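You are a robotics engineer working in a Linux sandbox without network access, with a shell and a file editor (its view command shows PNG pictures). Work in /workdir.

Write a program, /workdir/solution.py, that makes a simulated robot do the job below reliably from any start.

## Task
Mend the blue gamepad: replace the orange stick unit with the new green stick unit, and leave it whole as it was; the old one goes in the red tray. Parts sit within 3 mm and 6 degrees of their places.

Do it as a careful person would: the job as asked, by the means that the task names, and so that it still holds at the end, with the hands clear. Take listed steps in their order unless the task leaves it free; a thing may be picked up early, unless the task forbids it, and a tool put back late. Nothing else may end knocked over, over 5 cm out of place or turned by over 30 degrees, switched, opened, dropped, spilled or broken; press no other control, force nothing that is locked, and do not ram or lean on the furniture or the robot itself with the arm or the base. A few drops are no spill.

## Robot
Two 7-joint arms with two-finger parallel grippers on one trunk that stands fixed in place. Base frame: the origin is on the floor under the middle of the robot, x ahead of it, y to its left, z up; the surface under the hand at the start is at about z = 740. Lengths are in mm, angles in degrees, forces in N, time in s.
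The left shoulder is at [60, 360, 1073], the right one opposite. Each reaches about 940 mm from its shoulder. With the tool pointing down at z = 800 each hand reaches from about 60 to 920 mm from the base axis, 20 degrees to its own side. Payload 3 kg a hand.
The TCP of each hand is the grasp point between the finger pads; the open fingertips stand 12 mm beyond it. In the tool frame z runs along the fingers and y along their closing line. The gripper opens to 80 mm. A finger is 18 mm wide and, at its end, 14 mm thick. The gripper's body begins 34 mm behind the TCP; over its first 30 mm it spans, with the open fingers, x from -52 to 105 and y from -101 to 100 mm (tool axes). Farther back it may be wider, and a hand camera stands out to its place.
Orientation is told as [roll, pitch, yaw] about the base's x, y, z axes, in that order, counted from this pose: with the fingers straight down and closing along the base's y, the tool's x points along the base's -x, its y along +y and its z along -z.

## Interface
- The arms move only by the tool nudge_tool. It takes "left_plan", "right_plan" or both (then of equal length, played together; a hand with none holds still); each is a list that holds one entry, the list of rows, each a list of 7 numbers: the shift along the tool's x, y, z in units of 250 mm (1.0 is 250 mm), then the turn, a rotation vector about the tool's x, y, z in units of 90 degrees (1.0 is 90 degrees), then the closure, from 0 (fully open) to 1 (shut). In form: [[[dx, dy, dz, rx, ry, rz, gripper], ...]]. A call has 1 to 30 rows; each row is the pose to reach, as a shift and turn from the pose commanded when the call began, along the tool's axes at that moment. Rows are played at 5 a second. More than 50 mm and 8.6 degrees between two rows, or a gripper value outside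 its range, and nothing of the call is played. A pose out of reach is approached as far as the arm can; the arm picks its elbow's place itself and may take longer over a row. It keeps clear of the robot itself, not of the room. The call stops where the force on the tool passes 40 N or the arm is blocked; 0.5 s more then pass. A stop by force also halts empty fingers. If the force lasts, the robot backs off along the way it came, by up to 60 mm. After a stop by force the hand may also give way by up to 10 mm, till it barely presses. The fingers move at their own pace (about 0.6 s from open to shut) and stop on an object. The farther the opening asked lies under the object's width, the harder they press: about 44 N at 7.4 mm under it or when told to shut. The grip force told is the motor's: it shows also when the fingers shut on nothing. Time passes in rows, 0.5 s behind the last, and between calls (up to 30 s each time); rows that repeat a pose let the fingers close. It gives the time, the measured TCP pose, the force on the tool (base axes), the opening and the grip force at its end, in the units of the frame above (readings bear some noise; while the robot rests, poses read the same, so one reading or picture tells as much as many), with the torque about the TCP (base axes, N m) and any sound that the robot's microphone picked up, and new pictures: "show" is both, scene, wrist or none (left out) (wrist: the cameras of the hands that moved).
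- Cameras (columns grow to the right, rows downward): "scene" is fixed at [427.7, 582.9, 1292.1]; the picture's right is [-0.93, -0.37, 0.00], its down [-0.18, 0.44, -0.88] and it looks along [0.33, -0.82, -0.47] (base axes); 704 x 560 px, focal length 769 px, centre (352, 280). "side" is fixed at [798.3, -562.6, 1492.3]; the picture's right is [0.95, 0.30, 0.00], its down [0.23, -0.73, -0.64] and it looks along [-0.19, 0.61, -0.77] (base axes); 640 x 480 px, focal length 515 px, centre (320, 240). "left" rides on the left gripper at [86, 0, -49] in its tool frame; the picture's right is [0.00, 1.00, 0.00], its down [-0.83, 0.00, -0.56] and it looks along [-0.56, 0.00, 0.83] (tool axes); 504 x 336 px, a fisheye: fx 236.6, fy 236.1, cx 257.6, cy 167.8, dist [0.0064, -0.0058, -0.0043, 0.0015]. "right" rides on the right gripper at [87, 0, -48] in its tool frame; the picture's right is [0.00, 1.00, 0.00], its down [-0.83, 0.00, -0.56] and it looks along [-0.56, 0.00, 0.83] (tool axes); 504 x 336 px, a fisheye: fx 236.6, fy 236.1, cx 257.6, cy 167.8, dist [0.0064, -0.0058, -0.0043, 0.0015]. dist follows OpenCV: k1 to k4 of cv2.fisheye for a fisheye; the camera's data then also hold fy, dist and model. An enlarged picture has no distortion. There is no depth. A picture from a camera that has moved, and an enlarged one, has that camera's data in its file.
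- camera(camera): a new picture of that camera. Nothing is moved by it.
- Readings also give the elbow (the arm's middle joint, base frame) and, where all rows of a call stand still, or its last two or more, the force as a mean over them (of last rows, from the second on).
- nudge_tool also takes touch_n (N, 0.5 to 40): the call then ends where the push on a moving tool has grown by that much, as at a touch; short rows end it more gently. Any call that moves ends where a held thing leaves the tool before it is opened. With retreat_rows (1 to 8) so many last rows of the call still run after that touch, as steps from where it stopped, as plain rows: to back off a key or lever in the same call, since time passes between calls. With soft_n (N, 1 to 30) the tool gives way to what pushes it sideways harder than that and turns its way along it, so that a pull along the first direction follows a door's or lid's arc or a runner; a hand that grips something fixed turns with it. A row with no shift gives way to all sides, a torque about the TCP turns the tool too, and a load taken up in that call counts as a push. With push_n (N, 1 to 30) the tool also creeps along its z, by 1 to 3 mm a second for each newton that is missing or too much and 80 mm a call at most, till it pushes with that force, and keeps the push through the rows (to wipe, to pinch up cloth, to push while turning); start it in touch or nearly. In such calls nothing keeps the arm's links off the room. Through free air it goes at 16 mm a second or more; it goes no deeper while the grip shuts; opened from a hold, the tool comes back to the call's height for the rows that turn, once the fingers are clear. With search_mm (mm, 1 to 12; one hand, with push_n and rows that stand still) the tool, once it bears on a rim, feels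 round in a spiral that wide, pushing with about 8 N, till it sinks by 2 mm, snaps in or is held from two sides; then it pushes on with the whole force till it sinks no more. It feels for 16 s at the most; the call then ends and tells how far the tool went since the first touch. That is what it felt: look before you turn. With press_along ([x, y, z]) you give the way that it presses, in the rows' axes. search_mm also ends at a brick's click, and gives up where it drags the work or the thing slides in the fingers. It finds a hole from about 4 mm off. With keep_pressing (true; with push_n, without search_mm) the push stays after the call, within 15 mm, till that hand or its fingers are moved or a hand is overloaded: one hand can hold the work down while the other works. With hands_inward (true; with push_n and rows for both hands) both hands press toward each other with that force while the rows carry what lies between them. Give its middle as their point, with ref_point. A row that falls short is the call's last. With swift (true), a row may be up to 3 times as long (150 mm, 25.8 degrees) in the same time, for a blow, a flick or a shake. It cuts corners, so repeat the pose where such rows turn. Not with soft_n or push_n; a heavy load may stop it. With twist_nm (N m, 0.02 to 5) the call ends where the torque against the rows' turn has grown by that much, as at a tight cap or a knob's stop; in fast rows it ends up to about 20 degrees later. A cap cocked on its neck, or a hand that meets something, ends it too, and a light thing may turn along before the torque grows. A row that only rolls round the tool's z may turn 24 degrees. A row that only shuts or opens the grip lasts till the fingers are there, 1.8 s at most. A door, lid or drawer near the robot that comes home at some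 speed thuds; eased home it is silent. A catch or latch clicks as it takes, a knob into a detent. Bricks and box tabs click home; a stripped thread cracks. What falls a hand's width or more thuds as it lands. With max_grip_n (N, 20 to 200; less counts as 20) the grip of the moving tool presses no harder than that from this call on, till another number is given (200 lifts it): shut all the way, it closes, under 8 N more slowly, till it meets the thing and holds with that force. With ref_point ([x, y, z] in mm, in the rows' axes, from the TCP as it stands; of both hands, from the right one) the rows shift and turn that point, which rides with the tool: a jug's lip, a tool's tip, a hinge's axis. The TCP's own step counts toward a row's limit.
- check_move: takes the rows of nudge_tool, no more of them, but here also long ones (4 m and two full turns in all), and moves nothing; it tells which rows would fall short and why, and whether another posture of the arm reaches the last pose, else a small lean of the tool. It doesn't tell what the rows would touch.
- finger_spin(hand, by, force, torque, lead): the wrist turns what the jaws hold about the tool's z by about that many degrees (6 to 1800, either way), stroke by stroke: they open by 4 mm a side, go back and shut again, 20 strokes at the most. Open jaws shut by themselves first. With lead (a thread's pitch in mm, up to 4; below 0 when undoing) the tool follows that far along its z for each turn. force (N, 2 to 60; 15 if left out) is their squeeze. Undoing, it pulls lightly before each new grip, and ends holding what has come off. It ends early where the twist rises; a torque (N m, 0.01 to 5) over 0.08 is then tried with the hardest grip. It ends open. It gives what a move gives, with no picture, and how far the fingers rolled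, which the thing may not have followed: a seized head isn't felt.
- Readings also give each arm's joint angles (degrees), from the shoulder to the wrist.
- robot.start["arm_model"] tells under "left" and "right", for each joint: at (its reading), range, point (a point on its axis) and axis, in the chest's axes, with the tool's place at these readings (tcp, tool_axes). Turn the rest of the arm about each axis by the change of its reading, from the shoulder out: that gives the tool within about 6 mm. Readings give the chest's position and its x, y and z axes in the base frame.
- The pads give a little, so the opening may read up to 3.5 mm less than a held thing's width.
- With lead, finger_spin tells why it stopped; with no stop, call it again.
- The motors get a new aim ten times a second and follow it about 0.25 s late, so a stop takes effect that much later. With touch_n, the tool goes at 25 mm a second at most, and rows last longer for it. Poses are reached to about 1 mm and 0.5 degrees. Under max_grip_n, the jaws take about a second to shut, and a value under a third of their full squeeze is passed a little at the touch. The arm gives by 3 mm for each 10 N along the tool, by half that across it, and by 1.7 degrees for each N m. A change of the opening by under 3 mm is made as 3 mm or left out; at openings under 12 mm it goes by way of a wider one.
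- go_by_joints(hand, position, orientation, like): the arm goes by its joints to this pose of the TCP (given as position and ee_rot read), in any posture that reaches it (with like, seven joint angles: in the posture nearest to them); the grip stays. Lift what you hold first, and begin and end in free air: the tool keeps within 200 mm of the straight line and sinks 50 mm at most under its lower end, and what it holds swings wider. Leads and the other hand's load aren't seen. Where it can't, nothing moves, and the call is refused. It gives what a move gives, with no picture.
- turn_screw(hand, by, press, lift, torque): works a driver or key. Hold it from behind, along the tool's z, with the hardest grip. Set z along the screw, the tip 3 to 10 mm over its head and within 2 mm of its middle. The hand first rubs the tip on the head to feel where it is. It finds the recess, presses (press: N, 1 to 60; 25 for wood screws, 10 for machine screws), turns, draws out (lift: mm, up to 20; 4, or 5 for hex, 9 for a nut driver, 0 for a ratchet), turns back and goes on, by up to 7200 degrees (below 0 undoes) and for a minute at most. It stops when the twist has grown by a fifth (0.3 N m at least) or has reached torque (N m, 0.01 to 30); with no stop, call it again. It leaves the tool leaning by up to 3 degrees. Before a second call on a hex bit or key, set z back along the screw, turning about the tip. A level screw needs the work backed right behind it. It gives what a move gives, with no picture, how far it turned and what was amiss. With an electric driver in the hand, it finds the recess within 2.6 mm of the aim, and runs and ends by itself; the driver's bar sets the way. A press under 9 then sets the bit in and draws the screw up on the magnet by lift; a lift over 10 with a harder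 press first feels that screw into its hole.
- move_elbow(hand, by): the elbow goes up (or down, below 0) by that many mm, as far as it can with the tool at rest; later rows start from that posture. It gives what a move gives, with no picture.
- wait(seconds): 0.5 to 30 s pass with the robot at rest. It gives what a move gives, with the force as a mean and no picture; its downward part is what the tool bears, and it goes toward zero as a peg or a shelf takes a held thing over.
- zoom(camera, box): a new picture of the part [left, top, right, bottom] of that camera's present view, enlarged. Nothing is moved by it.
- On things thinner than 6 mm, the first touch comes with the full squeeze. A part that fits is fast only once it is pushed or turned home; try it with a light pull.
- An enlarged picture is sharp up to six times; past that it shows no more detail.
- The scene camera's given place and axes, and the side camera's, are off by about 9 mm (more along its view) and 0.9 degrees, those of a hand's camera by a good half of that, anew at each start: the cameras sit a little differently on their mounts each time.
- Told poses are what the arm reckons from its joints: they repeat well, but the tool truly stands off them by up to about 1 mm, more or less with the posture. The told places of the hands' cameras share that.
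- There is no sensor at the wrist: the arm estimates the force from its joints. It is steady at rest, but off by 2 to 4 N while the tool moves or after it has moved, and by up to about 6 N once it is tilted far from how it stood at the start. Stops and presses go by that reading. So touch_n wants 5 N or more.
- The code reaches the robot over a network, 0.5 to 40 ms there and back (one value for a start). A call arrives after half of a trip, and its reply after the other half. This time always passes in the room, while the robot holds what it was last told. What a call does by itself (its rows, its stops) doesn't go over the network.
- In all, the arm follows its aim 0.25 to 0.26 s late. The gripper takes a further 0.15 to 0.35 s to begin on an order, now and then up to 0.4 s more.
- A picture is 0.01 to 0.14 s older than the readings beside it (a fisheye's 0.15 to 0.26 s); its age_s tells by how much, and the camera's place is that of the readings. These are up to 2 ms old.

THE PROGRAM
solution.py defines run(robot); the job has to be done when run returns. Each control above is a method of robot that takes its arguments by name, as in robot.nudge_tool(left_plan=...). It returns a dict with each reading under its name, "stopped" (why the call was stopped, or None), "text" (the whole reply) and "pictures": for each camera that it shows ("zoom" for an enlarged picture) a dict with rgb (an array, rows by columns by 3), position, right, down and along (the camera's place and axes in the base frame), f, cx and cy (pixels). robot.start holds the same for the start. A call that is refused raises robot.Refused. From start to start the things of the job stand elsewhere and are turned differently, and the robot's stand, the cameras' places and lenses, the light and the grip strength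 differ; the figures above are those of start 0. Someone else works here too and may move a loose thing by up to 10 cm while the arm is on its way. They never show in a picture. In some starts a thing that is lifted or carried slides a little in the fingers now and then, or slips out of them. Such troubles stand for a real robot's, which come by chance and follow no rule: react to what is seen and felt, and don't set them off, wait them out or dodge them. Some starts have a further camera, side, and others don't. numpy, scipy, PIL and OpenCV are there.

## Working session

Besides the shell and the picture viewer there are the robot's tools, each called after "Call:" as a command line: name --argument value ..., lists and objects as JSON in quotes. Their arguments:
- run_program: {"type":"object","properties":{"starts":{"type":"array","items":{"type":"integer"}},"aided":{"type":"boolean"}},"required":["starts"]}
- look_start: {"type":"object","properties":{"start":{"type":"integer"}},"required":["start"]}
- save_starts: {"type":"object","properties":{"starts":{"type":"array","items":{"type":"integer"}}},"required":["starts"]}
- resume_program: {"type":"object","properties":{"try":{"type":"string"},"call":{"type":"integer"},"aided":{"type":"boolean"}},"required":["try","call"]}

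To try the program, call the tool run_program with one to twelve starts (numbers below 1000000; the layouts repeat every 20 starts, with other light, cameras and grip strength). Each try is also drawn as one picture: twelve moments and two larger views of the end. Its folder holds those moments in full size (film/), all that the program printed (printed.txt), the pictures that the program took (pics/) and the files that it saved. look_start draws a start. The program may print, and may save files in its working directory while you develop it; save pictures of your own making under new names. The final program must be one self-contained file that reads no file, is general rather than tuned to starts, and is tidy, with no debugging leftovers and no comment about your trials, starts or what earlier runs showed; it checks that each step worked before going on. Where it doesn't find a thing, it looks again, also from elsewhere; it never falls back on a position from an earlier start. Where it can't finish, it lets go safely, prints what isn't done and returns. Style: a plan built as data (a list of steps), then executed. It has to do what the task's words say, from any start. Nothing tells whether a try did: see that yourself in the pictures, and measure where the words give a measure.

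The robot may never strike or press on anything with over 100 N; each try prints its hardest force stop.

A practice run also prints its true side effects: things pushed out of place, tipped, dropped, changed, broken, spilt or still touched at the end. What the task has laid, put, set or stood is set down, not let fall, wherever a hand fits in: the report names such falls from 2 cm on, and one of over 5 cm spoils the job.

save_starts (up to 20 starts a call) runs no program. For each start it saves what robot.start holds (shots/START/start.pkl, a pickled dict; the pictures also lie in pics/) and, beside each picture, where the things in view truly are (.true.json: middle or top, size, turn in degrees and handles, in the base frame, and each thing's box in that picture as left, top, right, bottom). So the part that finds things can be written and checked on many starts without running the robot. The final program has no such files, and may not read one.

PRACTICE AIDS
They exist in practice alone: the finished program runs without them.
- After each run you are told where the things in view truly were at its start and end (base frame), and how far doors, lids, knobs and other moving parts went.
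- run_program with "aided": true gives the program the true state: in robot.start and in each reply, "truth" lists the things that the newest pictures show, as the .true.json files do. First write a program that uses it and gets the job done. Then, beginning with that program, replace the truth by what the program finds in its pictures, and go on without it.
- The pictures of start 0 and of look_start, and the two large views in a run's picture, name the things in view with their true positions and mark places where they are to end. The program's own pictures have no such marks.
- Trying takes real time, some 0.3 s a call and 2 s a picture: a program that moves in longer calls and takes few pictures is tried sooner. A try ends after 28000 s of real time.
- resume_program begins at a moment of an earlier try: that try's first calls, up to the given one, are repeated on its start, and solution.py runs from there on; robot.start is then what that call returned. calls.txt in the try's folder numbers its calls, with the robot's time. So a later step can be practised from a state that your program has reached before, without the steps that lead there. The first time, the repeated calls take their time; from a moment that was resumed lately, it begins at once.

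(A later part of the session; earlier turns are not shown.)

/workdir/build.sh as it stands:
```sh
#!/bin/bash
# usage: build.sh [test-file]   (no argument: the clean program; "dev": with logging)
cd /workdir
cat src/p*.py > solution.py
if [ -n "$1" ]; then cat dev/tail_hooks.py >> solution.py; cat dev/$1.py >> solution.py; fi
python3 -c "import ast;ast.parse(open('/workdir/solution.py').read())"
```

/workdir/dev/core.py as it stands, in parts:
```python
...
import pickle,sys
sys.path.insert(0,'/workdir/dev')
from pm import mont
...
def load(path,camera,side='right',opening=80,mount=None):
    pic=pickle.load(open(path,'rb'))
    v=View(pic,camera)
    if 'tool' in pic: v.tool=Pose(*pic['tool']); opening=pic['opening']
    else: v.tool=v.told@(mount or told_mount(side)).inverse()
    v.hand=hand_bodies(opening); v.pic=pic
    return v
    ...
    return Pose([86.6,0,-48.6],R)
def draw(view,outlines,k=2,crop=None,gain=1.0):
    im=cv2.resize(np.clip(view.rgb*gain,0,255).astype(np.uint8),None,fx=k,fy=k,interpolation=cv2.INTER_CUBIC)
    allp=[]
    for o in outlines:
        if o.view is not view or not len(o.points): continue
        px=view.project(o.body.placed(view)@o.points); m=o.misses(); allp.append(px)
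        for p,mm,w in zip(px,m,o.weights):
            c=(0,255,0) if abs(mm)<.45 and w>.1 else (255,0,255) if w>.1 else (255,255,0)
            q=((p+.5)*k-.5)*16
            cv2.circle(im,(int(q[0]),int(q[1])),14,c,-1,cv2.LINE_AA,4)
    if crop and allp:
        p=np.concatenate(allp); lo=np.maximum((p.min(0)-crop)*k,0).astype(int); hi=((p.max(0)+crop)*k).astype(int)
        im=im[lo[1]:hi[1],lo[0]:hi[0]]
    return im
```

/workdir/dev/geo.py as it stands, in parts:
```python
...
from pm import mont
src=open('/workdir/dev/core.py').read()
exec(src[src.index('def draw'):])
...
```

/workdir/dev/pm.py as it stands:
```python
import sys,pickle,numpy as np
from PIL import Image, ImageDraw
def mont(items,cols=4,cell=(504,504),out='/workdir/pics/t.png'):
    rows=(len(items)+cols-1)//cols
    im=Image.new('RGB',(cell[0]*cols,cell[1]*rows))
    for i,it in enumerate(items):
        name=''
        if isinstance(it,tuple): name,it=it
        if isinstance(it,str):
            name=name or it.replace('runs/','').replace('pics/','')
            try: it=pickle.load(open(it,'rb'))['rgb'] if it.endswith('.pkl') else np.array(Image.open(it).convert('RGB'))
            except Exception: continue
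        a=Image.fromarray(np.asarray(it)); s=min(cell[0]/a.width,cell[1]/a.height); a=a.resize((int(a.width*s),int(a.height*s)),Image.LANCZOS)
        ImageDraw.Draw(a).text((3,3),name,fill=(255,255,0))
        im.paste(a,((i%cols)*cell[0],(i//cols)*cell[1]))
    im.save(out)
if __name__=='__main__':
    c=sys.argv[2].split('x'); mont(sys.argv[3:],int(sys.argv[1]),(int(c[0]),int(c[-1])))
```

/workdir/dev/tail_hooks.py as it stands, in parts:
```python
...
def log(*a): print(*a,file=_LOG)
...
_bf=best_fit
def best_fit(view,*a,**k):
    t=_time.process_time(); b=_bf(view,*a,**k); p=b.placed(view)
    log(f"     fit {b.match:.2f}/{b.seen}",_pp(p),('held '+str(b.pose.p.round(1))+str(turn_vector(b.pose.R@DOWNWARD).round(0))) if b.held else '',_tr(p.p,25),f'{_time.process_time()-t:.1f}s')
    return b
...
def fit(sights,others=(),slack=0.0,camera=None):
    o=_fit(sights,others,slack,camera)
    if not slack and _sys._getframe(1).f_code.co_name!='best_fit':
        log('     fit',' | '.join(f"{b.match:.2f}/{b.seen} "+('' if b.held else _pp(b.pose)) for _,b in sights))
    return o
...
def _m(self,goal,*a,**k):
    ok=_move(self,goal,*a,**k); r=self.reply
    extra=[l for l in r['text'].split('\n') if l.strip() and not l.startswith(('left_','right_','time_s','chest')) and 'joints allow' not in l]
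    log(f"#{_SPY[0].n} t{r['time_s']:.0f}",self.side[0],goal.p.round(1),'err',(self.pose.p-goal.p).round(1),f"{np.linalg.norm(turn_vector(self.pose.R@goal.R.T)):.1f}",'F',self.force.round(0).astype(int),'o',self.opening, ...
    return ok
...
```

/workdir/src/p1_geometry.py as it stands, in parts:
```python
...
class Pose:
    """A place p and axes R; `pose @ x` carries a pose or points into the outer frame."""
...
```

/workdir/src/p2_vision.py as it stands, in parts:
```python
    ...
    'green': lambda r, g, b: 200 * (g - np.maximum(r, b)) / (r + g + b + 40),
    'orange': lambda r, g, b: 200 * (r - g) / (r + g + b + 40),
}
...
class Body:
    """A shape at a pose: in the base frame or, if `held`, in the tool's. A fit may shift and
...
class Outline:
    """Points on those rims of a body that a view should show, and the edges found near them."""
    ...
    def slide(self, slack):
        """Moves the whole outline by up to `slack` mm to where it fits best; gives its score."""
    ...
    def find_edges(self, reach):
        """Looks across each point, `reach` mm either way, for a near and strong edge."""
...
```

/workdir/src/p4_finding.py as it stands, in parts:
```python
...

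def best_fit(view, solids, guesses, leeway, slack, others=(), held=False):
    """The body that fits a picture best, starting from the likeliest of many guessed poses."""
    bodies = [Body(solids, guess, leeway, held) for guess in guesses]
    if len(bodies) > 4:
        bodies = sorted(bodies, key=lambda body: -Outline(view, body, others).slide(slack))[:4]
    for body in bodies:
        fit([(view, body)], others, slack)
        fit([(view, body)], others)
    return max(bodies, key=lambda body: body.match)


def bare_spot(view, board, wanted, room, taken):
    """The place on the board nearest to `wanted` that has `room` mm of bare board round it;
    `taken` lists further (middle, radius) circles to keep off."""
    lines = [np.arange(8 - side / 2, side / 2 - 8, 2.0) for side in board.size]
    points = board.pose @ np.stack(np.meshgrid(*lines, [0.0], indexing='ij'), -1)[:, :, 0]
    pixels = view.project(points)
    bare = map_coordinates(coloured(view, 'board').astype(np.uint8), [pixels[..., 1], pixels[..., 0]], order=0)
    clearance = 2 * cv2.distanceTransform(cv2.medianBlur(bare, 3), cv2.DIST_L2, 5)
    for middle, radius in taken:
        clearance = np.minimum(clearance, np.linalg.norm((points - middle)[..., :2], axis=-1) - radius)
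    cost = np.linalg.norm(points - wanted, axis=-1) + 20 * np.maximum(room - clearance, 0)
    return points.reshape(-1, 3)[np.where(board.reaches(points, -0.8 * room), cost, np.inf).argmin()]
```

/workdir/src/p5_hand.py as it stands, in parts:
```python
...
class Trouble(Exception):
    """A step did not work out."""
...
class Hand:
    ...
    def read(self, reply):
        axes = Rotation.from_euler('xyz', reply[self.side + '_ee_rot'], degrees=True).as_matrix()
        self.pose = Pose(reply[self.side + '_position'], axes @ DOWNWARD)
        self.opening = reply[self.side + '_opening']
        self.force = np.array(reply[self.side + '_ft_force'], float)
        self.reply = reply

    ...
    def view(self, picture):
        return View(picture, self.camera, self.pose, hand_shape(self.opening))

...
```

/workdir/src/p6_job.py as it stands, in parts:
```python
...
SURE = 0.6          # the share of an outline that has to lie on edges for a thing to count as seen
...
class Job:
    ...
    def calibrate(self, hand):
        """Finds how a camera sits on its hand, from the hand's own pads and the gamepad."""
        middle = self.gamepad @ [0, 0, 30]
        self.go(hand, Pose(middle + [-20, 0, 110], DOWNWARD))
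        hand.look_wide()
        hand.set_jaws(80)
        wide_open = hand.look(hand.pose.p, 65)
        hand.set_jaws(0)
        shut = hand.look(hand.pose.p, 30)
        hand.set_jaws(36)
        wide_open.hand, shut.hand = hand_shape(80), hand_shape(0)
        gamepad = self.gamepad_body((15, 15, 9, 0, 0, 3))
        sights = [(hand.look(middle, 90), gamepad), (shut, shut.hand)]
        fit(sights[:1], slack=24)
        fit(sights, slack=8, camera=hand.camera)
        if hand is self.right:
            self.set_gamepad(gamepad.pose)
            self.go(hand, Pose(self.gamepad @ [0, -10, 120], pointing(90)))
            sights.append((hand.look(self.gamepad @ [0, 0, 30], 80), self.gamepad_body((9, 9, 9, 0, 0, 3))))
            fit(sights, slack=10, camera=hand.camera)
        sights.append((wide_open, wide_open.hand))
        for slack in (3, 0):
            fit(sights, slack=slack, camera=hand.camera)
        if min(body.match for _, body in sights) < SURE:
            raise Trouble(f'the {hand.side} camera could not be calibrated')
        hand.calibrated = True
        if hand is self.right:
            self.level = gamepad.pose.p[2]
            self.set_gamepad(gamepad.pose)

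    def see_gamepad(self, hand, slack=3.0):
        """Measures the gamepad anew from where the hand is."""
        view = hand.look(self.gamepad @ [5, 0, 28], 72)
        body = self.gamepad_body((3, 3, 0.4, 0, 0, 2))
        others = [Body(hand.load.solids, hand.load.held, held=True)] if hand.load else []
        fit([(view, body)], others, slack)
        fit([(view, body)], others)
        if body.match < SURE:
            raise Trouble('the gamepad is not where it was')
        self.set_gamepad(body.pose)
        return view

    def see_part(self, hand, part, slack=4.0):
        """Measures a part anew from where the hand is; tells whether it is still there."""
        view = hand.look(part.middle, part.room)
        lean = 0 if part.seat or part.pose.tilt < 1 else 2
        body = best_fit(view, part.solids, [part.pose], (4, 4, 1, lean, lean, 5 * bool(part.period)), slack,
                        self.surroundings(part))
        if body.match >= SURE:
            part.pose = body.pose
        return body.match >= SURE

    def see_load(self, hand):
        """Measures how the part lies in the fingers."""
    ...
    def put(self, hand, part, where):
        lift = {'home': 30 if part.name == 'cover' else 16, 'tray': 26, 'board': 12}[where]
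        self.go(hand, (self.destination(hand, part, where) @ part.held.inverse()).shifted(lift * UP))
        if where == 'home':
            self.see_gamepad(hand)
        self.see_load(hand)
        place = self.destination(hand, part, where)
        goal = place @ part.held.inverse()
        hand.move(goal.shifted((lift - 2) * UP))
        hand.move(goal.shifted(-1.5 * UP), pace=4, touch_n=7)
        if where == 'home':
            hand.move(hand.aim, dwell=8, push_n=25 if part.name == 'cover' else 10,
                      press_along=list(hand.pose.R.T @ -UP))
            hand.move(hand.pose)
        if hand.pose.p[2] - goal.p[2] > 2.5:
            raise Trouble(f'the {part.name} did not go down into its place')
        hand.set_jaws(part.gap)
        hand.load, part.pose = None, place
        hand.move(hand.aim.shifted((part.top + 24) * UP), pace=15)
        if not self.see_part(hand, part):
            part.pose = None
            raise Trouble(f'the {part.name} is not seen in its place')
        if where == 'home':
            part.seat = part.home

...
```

```bash
cd /workdir && grep -v '^#' runs/013_start0/log.txt | cut -c1-170 | tail -n +7; grep -n 'heard\|stop\|short' runs/013_start0/log.txt | cut -c1-200
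```

```text
     fit 0.96/720 [679.6 -50.4 745.5] y-0.1 t0.0 | 0.99/81  | 0.96/790 [679.2 -50.  746.4] y-0.1 t0.0 | 0.97/80 
===== new unit board
  view 7 right lookouts<search
  view 8 left calibrate<call
  view 9 left calibrate<call
  view 10 left calibrate<call
  view 11 left calibrate<call
     fit 0.93/734 [679.6 -49.6 745.6] y-0.0 t0.0 | 0.98/84  | 0.96/79 
  view 12 left identify:new_unit<search
     fit 0.98/166 [786.5 112.2 776.2] y127.4 t0.2  green[787,112,763]y38t0 1.1s
  view 13 left see_part:new_unit<take
     fit 0.99/167 [786.3 112.2 776.2] y127.2 t0.2  green[787,112,763]y38t0 0.1s
  view 14 left see_load:new_unit<take
     fit 0.98/107 [786.8 112.4 793.3] y129.4 t0.8 held [-0.5  0.2  0.4][ -14.    7. -129.] green[787,112,781]y40t0 0.1s
  view 15 left see_load:new_unit<put
     fit 0.97/108 [594.8 -49.7 784.9] y179.5 t0.5 held [-0.4  0.2  0.4][ -14.    7. -129.] green[595,-50,772]y90t1 0.1s
  view 16 left see_part:new_unit<put
     fit 0.98/170 [594.8 -50.1 774.4] y-179.7 t0.0  green[595,-50,761]y91t0 0.1s
===== right thumb grip board
  view 17 right see_gamepad<take
     fit 0.96/734 [678.9 -50.  746.7] y-0.2 t0.0
  view 18 right see_load:right_thumb_grip<take
     fit 0.69/58 [674.9 -68.  831.8] y-0.2 t1.4 held [ 0.3  0.  -0.3][ 1. -1. 90.] black[675,-67,823]y-90t1 0.1s
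  view 19 right see_load:right_thumb_grip<put
     fit 1.00/58 [ 613.9 -264.9  775.1] y-0.2 t1.3 held [ 1.   0.1 -0.9][ 2.  0. 90.] black[614,-263,766]y-90t0 0.0s
  view 20 right see_part:right_thumb_grip<put
     fit 0.99/83 [ 614.4 -263.8  763.3] y-0.1 t0.0  black[614,-262,754]y-90t0 0.1s
===== left thumb grip board
  view 21 right see_gamepad<take
     fit 0.97/726 [679.1 -50.4 746.4] y-0.1 t0.0
  view 22 right see_load:left_thumb_grip<take
     fit 0.98/58 [675.8 -33.2 831.6] y-0.1 t1.3 held [ 0.3 -0.  -0.7][ 1.  1. 90.] black[676,-32,822]y-90t0 0.1s
  view 23 right see_load:left_thumb_grip<put
     fit 0.62/58 [ 684.4 -176.3  773.7] y-0.3 t0.4 held [ 0.6 -0.  -0.9][ 1.  1. 90.] black[684,-175,764]y-90t1 0.1s
  view 24 right see_part:left_thumb_grip<put
     fit 0.98/84 [ 684.3 -175.8  763.3] y-0.2 t0.0  black[684,-174,754]y-90t0 0.1s
===== cover board
  view 25 right see_gamepad<take
     fit 0.88/597 [679.1 -50.3 746.6] y-0.1 t0.0
  view 26 right see_load:cover<take
     fit 0.77/312 [679.3 -51.1 821.7] y-0.1 t0.4 held [ 1.5 -0.   2.1][12. 11. 90.] stick[679,-50,805]y-90t1 0.1s
  view 27 right see_load:cover<put
     fit 0.82/312 [ 608.4 -179.2  783. ] y-0.3 t0.2 held [ 0.5 -0.1  2.5][12. 12. 90.] stick[608,-180,767]y-90t0 0.1s
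  view 28 right see_part:cover<put
     fit 1.00/368 [ 607.8 -181.   771.6] y-0.2 t0.0  stick[608,-181,755]y-90t0 0.1s
  view 29 right see_gamepad<tell_units_apart
     fit 0.83/276 [679.1 -50.4 746.1] y-0.1 t0.0
===== old unit tray
  view 30 right see_gamepad<take
     fit 0.68/577 [678.7 -50.5 746.6] y0.0 t0.0
  view 31 right see_load:old_unit<take
     fit 0.96/70 [675.5 -32.8 822.1] y-0.7 t2.8 held [ 0.5  0.1 -0.4][1. 3. 1.] orange[676,-33,809]y-90t0 0.1s
  view 32 right see_load:old_unit<put
     fit 0.51/73 [ 755.2 -245.   804.2] y5.6 t3.8 held [ 0.6 -0.7 -0.7][ 4.  2. -5.] orange[756,-244,790]y-89t3 0.1s
!!!!! the old unit is not seen in the fingers
46:#54 t64 l [594.3 -50.7 772.3] err [0.4 0.3 2.3] 0.2 F [-3  0  0] o 4.8 touch_n=7 ["stopped in row 4 (left hand): the force on the tool changed by as much as was asked; the commanded pose now lies o
70:#77 t93 r [ 614.1 -263.2  759.7] err [0.3 0.3 3. ] 0.2 F [-2 -1  1] o 19.9 touch_n=7 ["stopped in row 4 (right hand): the force on the tool changed by as much as was asked; the commanded pose now l
92:#98 t116 r [ 684.2 -175.7  759.6] err [ 0.  -0.2  3.5] 0.4 F [-1  0  0] o 19.8 touch_n=7 ["stopped in row 4 (right hand): the force on the tool changed by as much as was asked; the commanded pose n
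114:#119 t149 r [679.1 -50.2 801.2] err [-0.2 -0.3 -0.3] 0.2 F [ 0 -1  1] o 43.1  ['heard: pop']
127:#132 t164 r [ 608.1 -180.4  772.1] err [-0.3 -0.7  2.2] 0.3 F [-1  0  0] o 43.1 touch_n=7 ["stopped in row 4 (right hand): the force on the tool changed by as much as was asked; the commanded pose
```

```bash
cd /workdir && cat > dev/jb.py <<'EOF'
import sys; sys.path.insert(0,'/workdir/dev')
import glob,pickle,json,time,re
for _f in sorted(glob.glob('/workdir/src/p*.py')): exec(compile(open(_f).read(),_f,'exec'))
from pm import mont
_src=open('/workdir/dev/core.py').read(); exec(_src[_src.index('def draw'):])
np.set_printoptions(suppress=True,precision=2,linewidth=200)
def rundir(r):
    return glob.glob(f'/workdir/runs/{int(r):03d}_*')[0] if '_' not in str(r) else f'/workdir/runs/{r}'
class _FR:
    def __init__(s): s.start=pickle.load(open('/workdir/shots/0/start.pkl','rb'))
_fr=_FR()
def state(r,n):
    d=pickle.load(open(f'{rundir(r)}/v{n:03d}.pkl','rb')); d['rgb']=cv2.imdecode(d['jpg'],-1)
    j=Job(_fr); P=lambda x:None if x is None else Pose(*x)
    j.gamepad=P(d['gamepad']); j.level=d['level']
    for k,p in d['parts'].items():
        q=j.parts[k]; q.pose,q.seat,q.held=P(p['pose']),P(p['seat']),P(p['held'])
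    h=getattr(j,d['side']); h.pose=h.aim=P(d['tool']); h.opening=d['opening']; h.camera.pose=P(d['mount']); h.camera.gains=d['gains']; h.load=j.parts.get(d['load'])
    v=h.view(d); v.d=d; v.n=n; return j,h,v
def tags(r):
    return [(int(w[1]),w[2],' '.join(w[3:])) for w in map(str.split,open(f'{rundir(r)}/log.txt')) if w and w[0]=='view']
def shown(v,b,others=(),k=1,crop=None,gain=1.):
    o=Outline(v,b,others); o.find_edges(.6); return draw(v,[o],k,crop,gain)
def raw(v,gain=1.): return np.clip(v.rgb*gain,0,255).astype(np.uint8)
def redo(r,n,k=1):
    j,h,v=state(r,n); tag=v.d['tag']; h.look=lambda *a:v; bodies=[]
    g=globals(); f0=g['fit']
    def f(s,others=(),*a,**kw):
        o=f0(s,others,*a,**kw); bodies.append((s[0][1],others)); return o
    g['fit']=f
    try:
        name=tag.split('<')[0].split(':'); part=j.parts.get(name[1].replace('_',' ')) if len(name)>1 else None
        if name[0]=='see_gamepad': j.see_gamepad(h)
        elif name[0]=='see_load': j.see_load(h)
        elif name[0]=='see_part': j.see_part(h,part)
    except Trouble as t: print(t)
    finally: g['fit']=f0
    if not bodies: return (f'{r}/{n} {tag}',raw(v))
    b,o=max(bodies[1:] or bodies,key=lambda x:x[0].match)
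    return (f'{r}/{n} {tag} {b.match:.2f}',shown(v,b,o,k))
if __name__=='__main__':
    cols=int(sys.argv[1]); size=int(sys.argv[2]); ims=[]
    for a in sys.argv[3:]:
        if '=' in a: r=a.rstrip('=')
        elif a.startswith('r'): ims.append((f'{r}/{a}',raw(state(r,int(a[1:]))[2])))
        else: ims.append(redo(r,int(a)))
    mont(ims,cols,(size,size))
EOF
python3 dev/jb.py 3 480 13= 18 19 20 23 26 29 30 31 32
```

```text
the old unit is not seen in the fingers
```

View /workdir/pics/t.png

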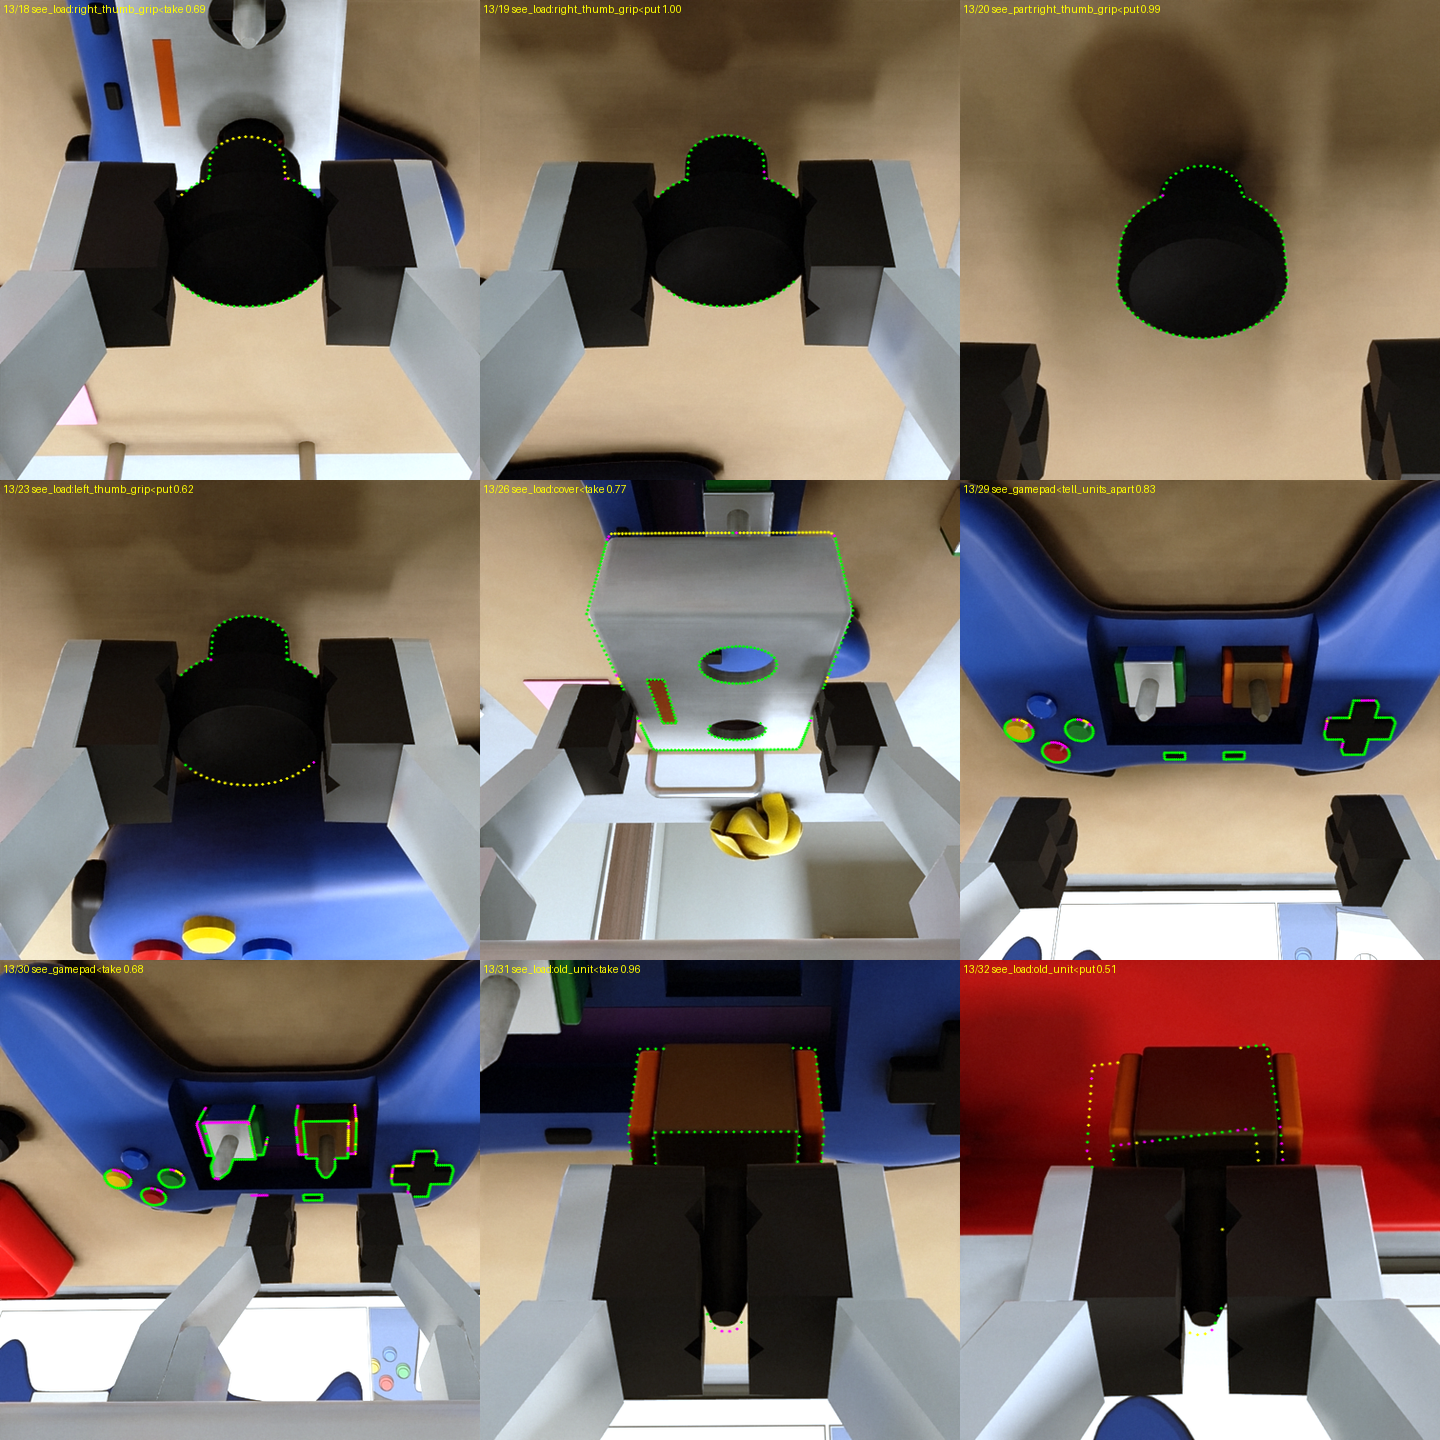

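```bash
cd /workdir && python3 - <<'EOF'
s=open('src/p2_vision.py').read()
s=s.replace("'orange': lambda r, g, b: 200 * (r - g) / (r + g + b + 40),","'orange': lambda r, g, b: 400 * np.minimum(r - g, g - b) / (r + g + b + 40),")
open('src/p2_vision.py','w').write(s)
s=open('src/p4_finding.py').read()
a=s.index('def best_fit'); b=s.index('def bare_spot')
s=s[:a]+'''def best_fit(view, solids, guesses, leeway, slack, others=(), held=False):
    """The body that fits a picture best, starting from the likeliest of the guessed poses."""
    if len(guesses) > 4:
        guesses = sorted(guesses, key=lambda guess: -Outline(view, Body(solids, guess, held=held), others).slide(slack))
    bodies = []
    for guess, reach in [(guesses[0], 0)] + [(guess, slack) for guess in guesses[:4]]:
        bodies.append(Body(solids, guess, leeway, held))
        fit([(view, bodies[-1])], others, reach)
        if reach:
            fit([(view, bodies[-1])], others)
    return max(bodies, key=lambda body: body.match)


'''+s[b:]
open('src/p4_finding.py','w').write(s)
s=open('src/p6_job.py').read()
s=s.replace("""        if body.match < SURE:
            raise Trouble(f'the {part.name} is not seen in the fingers')
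        part.held = body.pose
""","""        if body.match >= SURE:
            part.held = body.pose
""")
s=s.replace("if hand.pose.p[2] - goal.p[2] > 2.5:","if hand.pose.p[2] - goal.p[2] > (2.5 if where == 'home' else 4):")
s=s.replace("            self.level = gamepad.pose.p[2]\n","            self.level = np.mean([body.pose.p[2] for _, body in sights if not body.held])\n")
s=s.replace("if body.match < SURE:\n            raise Trouble('the gamepad","if body.match < 0.5:\n            raise Trouble('the gamepad")
open('src/p6_job.py','w').write(s)
s=open('dev/tail_hooks.py').read()
s=s.replace("extra=[l for l in","extra=[l.replace('the force on the tool changed by as much as was asked','touch').split('; the commanded pose now')[0] for l in")
open('dev/tail_hooks.py','w').write(s)
EOF
./build.sh none
```

```text
(no output)
```

Call:
run_program --starts '[0]' --aided true

```text
start 0: the program ran to its end; ended at 291 s after 241 calls; force stops 0; side effects: mend thumb1 is still touched; picture: runs/014_start0/film.png
truly, at the start (base frame, mm): green stick unit middle [787.0, 112.0, 763.0], turned 38.0 degrees; black thumb grip middle [676.0, -32.0, 787.0], turned -90.0 degrees; black thumb grip middle [676.0, -67.0, 787.0], turned -90.0 degrees; stick cover middle [679.0, -50.0, 771.0], turned -90.0 degrees; mend tray top [760.0, -245.0, 750.0], turned -90.0 degrees; red tray middle [760.0, -245.0, 757.0], turned -90.0 degrees; blue gamepad middle [672.0, -50.0, 760.0], turned -90.0 degrees; brown work board middle [700.0, -50.0, 762.0], turned -90.0 degrees; blue jack plug middle [788.0, -476.0, 746.0], turned -90.0 degrees; yellow jack plug middle [816.0, -494.0, 746.0], turned -90.0 degrees; blue gamepad leaflet middle [947.0, -74.0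, 873.0], turned -90.0 degrees; blue patch lead middle [653.0, -578.0, 742.0]; yellow patch lead middle [678.0, -578.0, 742.0]; white patch lead middle [704.0, -578.0, 742.0]; white jack plug middle [844.0, -512.0, 746.0], turned -90.0 degrees; red patch lead middle [731.0, -578.0, 742.0]
truly, at the end (base frame, mm): green stick unit middle [678.0, -32.0, 772.0], turned 90.0 degrees; black thumb grip middle [684.0, -174.0, 754.0], turned -90.0 degrees; black thumb grip middle [614.0, -264.0, 754.0], turned -90.0 degrees; stick cover middle [680.0, -49.0, 771.0], turned -90.0 degrees; orange stick unit middle [757.0, -244.0, 765.0], turned -90.0 degrees; mend tray top [760.0, -245.0, 750.0], turned -90.0 degrees; red tray middle [760.0, -245.0, 757.0], turned -90.0 degrees; blue gamepad middle [673.0, -49.0, 760.0], turned -90.0 degrees; brown work board middle [700.0, -50.0, 762.0], turned -90.0 degrees; blue gamepad leaflet middle [947.0, -74.0, 873.0], turned -90.0 degrees; yellow cloth middle [649.0, 501.0, 763.0], its own corners [[648.0, 508.0, 741.0], [619.0, 407.0, 741.0], [632.0, 477.0, 800.0], [670.0, 619.0, 741.0]], 22% lying open; blue jack plug middle [788.0, -476.0, 746.0], turned -90.0 degrees; yellow jack plug middle [816.0, -494.0, 746.0], turned -90.0 degrees; white jack plug middle [844.0, -512.0, 746.0], turned -90.0 degrees; red jack plug middle [873.0, -530.0, 746.0], turned -90.0 degrees; yellow patch lead middle [678.0, -578.0, 742.0]
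the fingers did not shut on the left thumb grip
the fingers did not shut on the left thumb grip
the fingers did not shut on the left thumb grip
Not done: bring left thumb grip home - the fingers did not shut on the left thumb grip
```

```bash
cd /workdir && sed -n '/===== old unit/,$p' runs/014_start0/log.txt | cut -c1-190
```

```text
===== old unit tray
#142 t177 r [676.  -32.5 812.7] err [ 0.8 -0.1 -0. ] 0.3 F [-2  0 -1] o 60.1  
#143 t179 r [676.2 -32.5 812.7] err [ 0.3  0.6 -0.2] 0.2 F [-2 -1 -1] o 17.9  
  view 30 right see_gamepad<take
     fit 0.63/570 [678.6 -50.3 746.1] y-0.2 t0.0
#146 t181 r [675.5 -32.6 806.7] err [-0.4 -0.2  0.2] 0.3 F [-2  0  0] o 17.9  
#147 t183 r [675.5 -32.6 785.1] err [ 0.1 -0.5 -0.4] 0.3 F [-2 -1  0] o 17.9 touch_n=8 
#148 t184 r [675.5 -32.8 785. ] err [ 0.1 -0.1 -0. ] 0.2 F [-2 -1  0] o 4.8 max_grip_n=45 
#149 t186 r [675.6 -32.8 797. ] err [0.3 0.3 0.1] 0.2 F [-2 -1  0] o 4.7  
#150 t187 r [675.7 -32.7 821. ] err [0.  0.3 0.6] 0.1 F [-2 -2  1] o 4.7  
  view 31 right see_load:old_unit<take
     fit 0.95/66 [675.7 -32.4 822.4] y-0.6 t2.8 held [ 0.1  0.1 -1. ][1. 3. 1.] orange[676,-32,809]y-90t1 0.1s
#153 t189 r [675.7 -32.6 825.4] err [ 0.1 -0.1 -0.3] 0.1 F [-1 -1  1] o 4.7  
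#154 t191 r [ 756.1 -244.1  825.4] err [-1.2 -0.8 -0. ] 0.3 F [-1  0  0] o 4.7  
#155 t192 r [ 756.1 -244.1  802.9] err [-0.1 -0.3 -0.3] 0.3 F [-1  0  0] o 4.7  
  view 32 right see_load:old_unit<put
     fit 0.91/65 [ 755.8 -244.2  804. ] y-0.2 t0.7 held [ 0.2  0.2 -1.2][1. 2. 0.] orange[757,-244,791]y-90t3 0.1s
#158 t194 r [ 756.1 -244.1  800.7] err [0.1 0.2 0.3] 0.3 F [-2  0  0] o 4.7  
#159 t196 r [ 756.1 -244.1  775.2] err [ 0.1 -0.1  2.7] 0.3 F [-3  0  5] o 4.7 touch_n=7 
#160 t198 r [ 756.1 -244.1  776. ] err [ 0.2 -0.1  2.1] 0.2 F [-2  0  0] o 17.8  
#161 t200 r [ 756.2 -244.2  803.9] err [-0.9 -0.2 -1.7] 0.1 F [-1  0  1] o 17.8  
  view 33 right see_part:old_unit<put
     fit 0.99/136 [ 756.1 -244.   779.1] y-0.3 t0.0  orange[757,-244,765]y-90t0 0.1s
===== new unit home
#164 t202 r [ 755.9 -244.2  809.9] err [-0.7  0.1 -1.6] 0.1 F [ 1  0 -1] o 17.8  
#165 t204 r [593.6 -48.9 809.9] err [-0.2 -0.5  0.2] 0.4 F [-1 -1  0] o 17.8  
#166 t205 r [593.6 -48.9 801.2] err [ 0.2 -0.4  0.1] 0.4 F [-2 -2  1] o 17.8  
  view 34 right see_part:new_unit<take
     fit 0.99/136 [593.  -49.1 774.9] y-179.5 t0.0  green[594,-49,761]y91t0 0.1s
#169 t207 r [593.  -49.1 795.2] err [-0.   0.2 -0. ] 0.4 F [-3 -1  0] o 17.8  
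#170 t208 r [593.  -49.1 774.9] err [ 0.1 -0.2  0. ] 0.4 F [-1 -1 -1] o 17.8 touch_n=8 
#171 t210 r [593.1 -49.1 774.9] err [-0.1  0.3  0.3] 0.3 F [-2  0  1] o 4.7 max_grip_n=45 
#172 t211 r [593. -49. 787.] err [-0.1  0.3 -0.4] 0.2 F [-2  0 -1] o 4.7  
#173 t212 r [593.  -48.9 792.9] err [-0.1  0.1 -0.9] 0.2 F [0 0 0] o 4.7  
  view 35 right see_load:new_unit<take
     fit 0.98/65 [593.2 -48.9 792. ] y-179.7 t0.3 held [-0.3 -0.1 -0. ][ -0.   0. 179.] green[594,-49,779]y91t0 0.1s
#176 t214 r [593.  -48.9 826. ] err [-0.4 -0.   0.5] 0.1 F [-1 -1  0] o 4.7  
#177 t216 r [675.2 -32.5 826. ] err [ 0.1 -0.5 -0.6] 0.2 F [-1  0  1] o 4.7  
#178 t217 r [675.2 -32.5 801.1] err [ 0.4 -0.1 -0. ] 0.2 F [-2 -1  2] o 4.7  
  view 36 right see_gamepad<put
     fit 0.66/389 [678.8 -50.6 746.7] y-0.1 t0.0
  view 37 right see_load:new_unit<put
     fit 1.00/67 [675.9 -32.6 801.2] y-179.9 t0.5 held [-0.4 -0.1 -0. ][  1.   0. 179.] green[677,-32,788]y90t0 0.1s
#183 t220 r [675.3 -32.8 799.7] err [0.1 0.3 0.2] 0.2 F [-1  0  1] o 4.7  
#184 t222 r [675.3 -32.8 784.2] err [-0.2  0.3  1.8] 0.2 F [-2  1  0] o 4.7 touch_n=7 ['stopped in row 5 (right hand): touch']
#185 t224 r [675.1 -32.5 786. ] err [ 0.3  0.3 -0.1] 0.1 F [-6 -1 10] o 4.7 push_n=10 
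#186 t225 r [675.4 -32.2 785.9] err [0. 0. 0.] 0.0 F [-6 -1 10] o 4.7  
#187 t227 r [675.4 -32.2 785.9] err [-0.1  0.   0.1] 0.1 F [-2  1  0] o 17.8  
#188 t228 r [675.4 -32.2 813.2] err [-0.2  0.1 -4.5] 0.1 F [-2 -1  2] o 17.8  
  view 38 right see_part:new_unit<put
     fit 0.99/126 [675.8 -32.3 785.7] y-179.9 t0.0  green[677,-32,772]y90t0 0.2s
===== cover home
#191 t230 r [675.2 -32.1 809.9] err [ 0.  -0.2 -0.4] 0.0 F [-2 -1  1] o 17.8  
#192 t234 r [ 608.6 -180.3  809.9] err [ 0.2 -0.   0.6] 0.3 F [-1 -1  0] o 17.8  
#193 t235 r [ 608.6 -180.3  789.3] err [-0.1  0.1 -0.9] 0.3 F [-2  1  0] o 17.8  
#194 t236 r [ 608.6 -180.3  789. ] err [-0.1  0.1 -0.5] 0.1 F [-2  1  0] o 59.8  
  view 39 right see_part:cover<take
     fit 1.00/386 [ 609.  -180.4  771.6] y-0.1 t0.0  stick[609,-180,755]y-90t0 0.2s
#197 t239 r [ 609.  -180.4  783.3] err [-0.5 -0.4  0.1] 0.2 F [-3 -1  0] o 59.8  
#198 t240 r [ 609.  -180.4  771.6] err [0.1 0.  0.3] 0.2 F [-2 -1  0] o 59.8 touch_n=8 
#199 t242 r [ 609.  -180.4  771.7] err [0.2 0.  0.2] 0.1 F [-2 -1  0] o 43.0 max_grip_n=45 
#200 t243 r [ 609.1 -180.4  783.8] err [-0.4 -0.2 -0.3] 0.1 F [-2  0  0] o 43.0  
#201 t244 r [ 609.  -180.5  789.7] err [-0.1  0.3  0.1] 0.1 F [-2  0  0] o 43.0  
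  view 40 right see_load:cover<take
     fit 0.99/336 [ 609.  -180.   790.4] y-0.1 t0.1 held [-0.1 -0.1 -0.5][ 0.  0. 90.] stick[609,-180,774]y-90t0 0.1s
#204 t246 r [ 608.9 -180.4  823.1] err [-0.1  0.1 -0.6] 0.1 F [-1 -1  1] o 43.0  
#205 t248 r [678.7 -50.7 823.1] err [ 0.1 -0.5 -0.2] 0.1 F [0 0 0] o 43.0  
#206 t248 r [678.7 -50.7 816.8] err [ 0.1 -0.4  0.3] 0.1 F [-1  0  0] o 43.0  
  view 41 right see_gamepad<put
     fit 0.95/251 [678.6 -50.2 746. ] y0.5 t0.0
  view 42 right see_load:cover<put
     fit 0.99/336 [678.8 -51.3 817.7] y-0.2 t0.2 held [ 0.1 -0.  -0.6][ 0. -0. 90.] stick[679,-51,801]y-90t0 0.1s
#211 t252 r [678.6 -50.1 813.9] err [ 0.  -0.4  0.3] 0.3 F [-1  0  0] o 43.0  
#212 t254 r [678.6 -50.1 784.4] err [0.5 0.6 3.2] 0.3 F [-1  0  0] o 43.0 touch_n=7 ['stopped in row 9 (right hand): touch']
#213 t256 r [679.1 -49.5 787.6] err [ 0.4 -0.1 -1.4] 0.4 F [-12  -6  26] o 43.0 push_n=25 ['heard: snap']
#214 t257 r [679.5 -49.6 786.2] err [0.1 0.  0. ] 0.0 F [-12  -6  26] o 43.0  
#215 t260 r [679.5 -49.6 786.2] err [0.6 0.3 0.2] 0.0 F [-1  0 -1] o 60.0  
#216 t261 r [679.7 -49.5 803.9] err [ -0.6  -0.4 -12.8] 0.5 F [-2  0 -1] o 60.0  
  view 43 right see_part:cover<put
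     fit 0.99/265 [680.4 -49.8 787.1] y-0.0 t0.0  green[678,-32,772]y90t0 green[677,-67,772]y-90t0 stick[680,-49,771]y-90t0 0.2s
===== left thumb grip home
#219 t263 r [679.1 -49.9 809.9] err [ 0.3 -0.3  0.4] 0.0 F [-2  0  0] o 60.0  
#220 t265 r [ 684.6 -174.9  809.9] err [-0.5 -0.3  0.4] 0.2 F [-2 -1  0] o 60.0  
#221 t266 r [ 684.6 -174.9  787.7] err [ 0.1  0.4 -0.3] 0.2 F [-3 -1  0] o 60.0  
#222 t267 r [ 684.6 -174.8  787.6] err [ 0.1  0.3 -0.1] 0.1 F [-3 -1  0] o 36.0  
  view 44 right see_part:left_thumb_grip<take
     fit 0.99/84 [ 684.9 -174.8  763.3] y-0.0 t0.0  black[685,-173,754]y-90t0 0.1s
#225 t269 r [ 684.9 -174.8  781.7] err [-0.4  0.4 -0. ] 0.2 F [-3  0  0] o 36.0  
#226 t271 r [ 684.9 -174.8  763.3] err [0.3 0.3 0.3] 0.1 F [-2  0  2] o 36.0 touch_n=8 
#227 t274 r [ 685.  -174.7  763.4] err [0.2 0.3 0.5] 0.1 F [-2  0  2] o 12.8 max_grip_n=25 
!!!!! the fingers did not shut on the left thumb grip
#228 t274 r [ 684.9 -174.8  787.9] err [-0.7 -0.  -0.3] 0.2 F [-1  0  0] o 12.8  
#229 t276 r [ 684.7 -174.8  787.8] err [-0.4 -0.  -0.2] 0.1 F [-1  0  1] o 35.8  
  view 45 right see_part:left_thumb_grip<take
     fit 0.98/85 [ 684.2 -175.1  763.5] y-0.0 t0.0  black[684,-174,754]y-90t0 0.1s
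#232 t278 r [ 684.2 -175.1  781.9] err [0.2 0.1 0.3] 0.2 F [-2 -1  0] o 35.8  
#233 t280 r [ 684.2 -175.1  763.5] err [0.2 0.1 0. ] 0.4 F [-2 -2  1] o 35.8 touch_n=8 
#234 t282 r [ 684.3 -175.1  763.5] err [0.  0.1 0.1] 0.3 F [-2 -2  1] o 12.8 max_grip_n=25 
!!!!! the fingers did not shut on the left thumb grip
#235 t283 r [ 684.2 -175.1  788.1] err [-0.3 -0.2  0.3] 0.2 F [ 1 -1  1] o 12.8  
#236 t285 r [ 684.1 -175.2  788.2] err [-0.2 -0.1  0.2] 0.1 F [ 1 -1  1] o 35.8  
  view 46 right see_part:left_thumb_grip<take
     fit 0.98/85 [ 683.9 -175.2  763.4] y-0.0 t0.0  black[684,-174,754]y-90t0 0.1s
#239 t287 r [ 683.9 -175.2  782.1] err [-0.1  0.2  0.1] 0.2 F [0 0 1] o 35.8  
#240 t288 r [ 683.9 -175.2  763.4] err [ 0.6 -0.2 -0.4] 0.2 F [-2  0  1] o 35.8 touch_n=8 
#241 t291 r [ 684.1 -175.3  763.3] err [ 0.4 -0.2 -0.3] 0.2 F [-1  1  1] o 12.8 max_grip_n=25 
!!!!! the fingers did not shut on the left thumb grip
```

```bash
cd /workdir && sed -n '225,228p' runs/014_start0/calls.txt | cut -c1-400; sed -n '/===== right thumb grip board/,/===== left/p' runs/014_start0/log.txt | cut -c1-150 | sed -n '8,12p'; cp solution.py /tmp/keep.py; cat > solution.py <<'EOF'
def run(robot):
    r=robot.zoom(camera='right',box=[190,60,330,200]); print(r['text'][:600])
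    for t in r['truth']:
        if 'thumb' in t['name']: print(t)
    r=robot.nudge_tool(right_plan=[[[0,0,-.02,0,0,0,1],[0,0,-.04,0,0,0,1],[0,0,-.06,0,0,0,1],[0,0,-.06,0,0,0,1]]]); print(r['right_opening'],r['right_finger_force'],r['stopped'])
    r=robot.zoom(camera='right',box=[190,60,330,200])
    for t in r['truth']:
        if 'thumb' in t['name']: print(t)
EOF
```

```text
225 269.3 s nudge_tool
226 270.8 s nudge_tool
227 273.6 s nudge_tool
228 274.5 s nudge_tool
#66 t80 r [675.9 -67.9 812.6] err [0.4 0.8 0.2] 0.1 F [-1 -2  1] o 36.0  
#67 t82 r [675.9 -67.9 795.1] err [-0.3  0.  -0. ] 0.1 F [-1  0  1] o 36.0 touch_n=8 
#68 t85 r [675.8 -67.9 795.1] err [-0.1  0.   0.2] 0.1 F [-1  0  0] o 19.7 max_grip_n=25 
#69 t86 r [675.8 -67.9 807.2] err [-0.7  0.1 -0.4] 0.0 F [0 0 0] o 19.7  
#70 t88 r [675.6 -67.9 831.1] err [-0.2  0.1 -0.3] 0.0 F [-1 -2  1] o 19.7  
```

Call:
resume_program --try "runs/014_start0" --call 227 --aided true

```text
start 0: the program ran to its end; ended at 275 s after 3 calls; force stops 0; side effects: mend thumb1 is still touched; picture: runs/015_start0/film.png
truly, at the start (base frame, mm): green stick unit middle [787.0, 112.0, 763.0], turned 38.0 degrees; black thumb grip middle [676.0, -32.0, 787.0], turned -90.0 degrees; black thumb grip middle [676.0, -67.0, 787.0], turned -90.0 degrees; stick cover middle [679.0, -50.0, 771.0], turned -90.0 degrees; mend tray top [760.0, -245.0, 750.0], turned -90.0 degrees; red tray middle [760.0, -245.0, 757.0], turned -90.0 degrees; blue gamepad middle [672.0, -50.0, 760.0], turned -90.0 degrees; brown work board middle [700.0, -50.0, 762.0], turned -90.0 degrees; blue jack plug middle [788.0, -476.0, 746.0], turned -90.0 degrees; yellow jack plug middle [816.0, -494.0, 746.0], turned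 -90.0 degrees; blue gamepad leaflet middle [947.0, -74.0, 873.0], turned -90.0 degrees; blue patch lead middle [653.0, -578.0, 742.0]; yellow patch lead middle [678.0, -578.0, 742.0]; white patch lead middle [704.0, -578.0, 742.0]; white jack plug middle [844.0, -512.0, 746.0], turned -90.0 degrees; red patch lead middle [731.0, -578.0, 742.0]
truly, at the end (base frame, mm): green stick unit middle [678.0, -32.0, 772.0], turned 90.0 degrees; green stick unit middle [677.0, -67.0, 772.0], turned -90.0 degrees; black thumb grip middle [684.0, -174.0, 769.0], turned -90.0 degrees; black thumb grip middle [614.0, -264.0, 754.0], turned -90.0 degrees; stick cover middle [680.0, -49.0, 771.0], turned -90.0 degrees; orange stick unit middle [757.0, -244.0, 765.0], turned -90.0 degrees; mend tray top [760.0, -245.0, 750.0], turned -90.0 degrees; red tray middle [760.0, -245.0, 757.0], turned -90.0 degrees; blue gamepad middle [673.0, -49.0, 760.0], turned -90.0 degrees; brown work board middle [700.0, -50.0, 762.0], turned -90.0 degrees; blue gamepad leaflet middle [947.0, -74.0, 873.0], turned -90.0 degrees; yellow cloth middle [649.0, 501.0, 763.0], its own corners [[648.0, 508.0, 741.0], [619.0, 407.0, 741.0], [632.0, 477.0, 800.0], [670.0, 619.0, 741.0]], 22% lying open; blue jack plug middle [788.0, -476.0, 746.0], turned -90.0 degrees; yellow jack plug middle [816.0, -494.0, 746.0], turned -90.0 degrees; white jack plug middle [844.0, -512.0, 746.0], turned -90.0 degrees; red jack plug middle [873.0, -530.0, 746.0], turned -90.0 degrees
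3.24 times; it has an f, cx and cy of its own
{'name': 'black thumb grip', 'centre': [685.0, -173.0, 754.0], 'size': [21.0, 21.0, 16.0], 'yaw': -90.0, 'tilt': 0, 'foot_top_z': [746.0, 763.0]}
{'name': 'black thumb grip', 'centre': [614.0, -264.0, 754.0], 'size': [21.0, 21.0, 16.0], 'yaw': -90.0, 'tilt': 0, 'foot_top_z': [746.0, 762.0]}
12.8 23.0 None
{'name': 'black thumb grip', 'centre': [684.0, -174.0, 769.0], 'size': [21.0, 21.0, 16.0], 'yaw': -90.0, 'tilt': 0, 'foot_top_z': [760.0, 777.0]}
{'name': 'black thumb grip', 'centre': [614.0, -264.0, 754.0], 'size': [21.0, 21.0, 16.0], 'yaw': -90.0, 'tilt': 0, 'foot_top_z': [746.0, 762.0]}
```

```bash
cd /workdir && ls runs/015_start0/pics; python3 dev/pm.py 2 700x700 runs/015_start0/pics/*zoom.png
```

```text
263_zoom.json
263_zoom.png
265_zoom.json
265_zoom.png
```

View /workdir/pics/t.png

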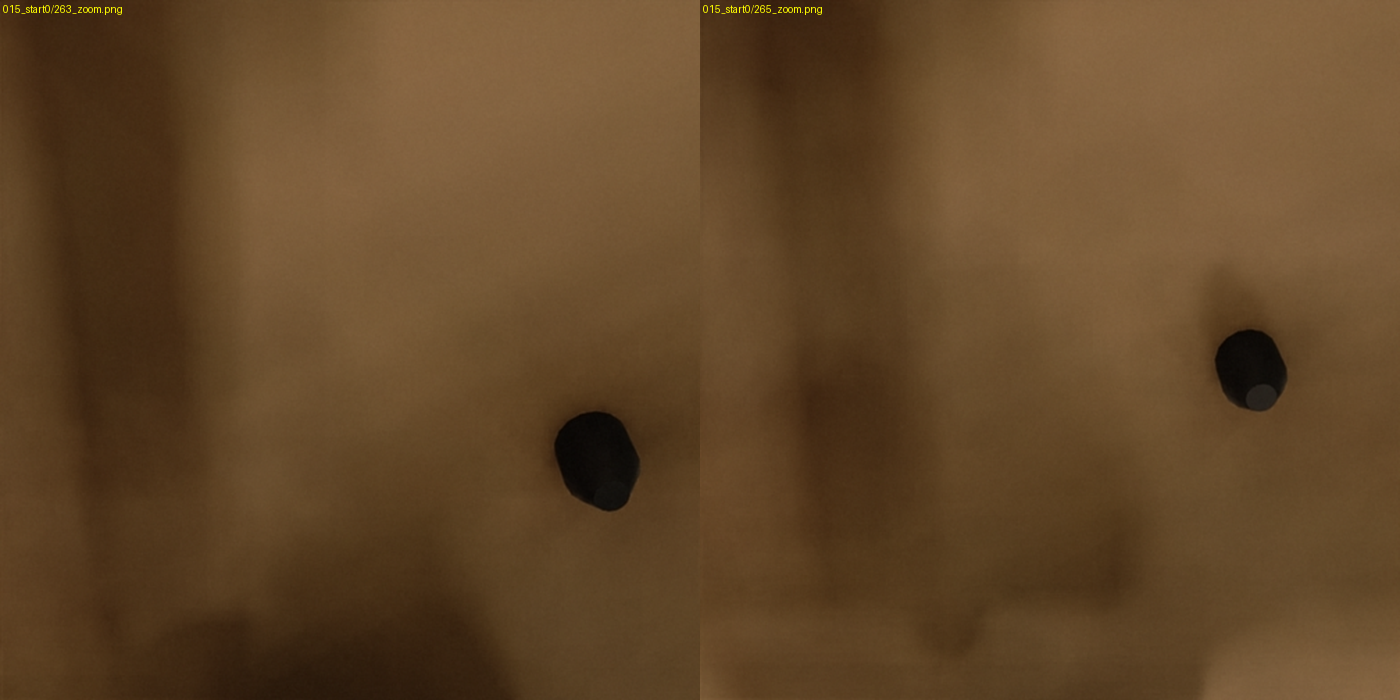

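```bash
cd /workdir && cat > solution.py <<'EOF'
def run(robot):
    box=[198,150,318,270]
    r=robot.zoom(camera='right',box=box)
    r=robot.nudge_tool(right_plan=[[[0,0,-.02,0,0,0,1],[0,0,-.04,0,0,0,1],[0,0,-.06,0,0,0,1],[0,0,-.06,0,0,0,1]]]); print(r['right_opening'],r['right_finger_force'],r['stopped'])
    r=robot.zoom(camera='right',box=box)
EOF
```

```text
(no output)
```

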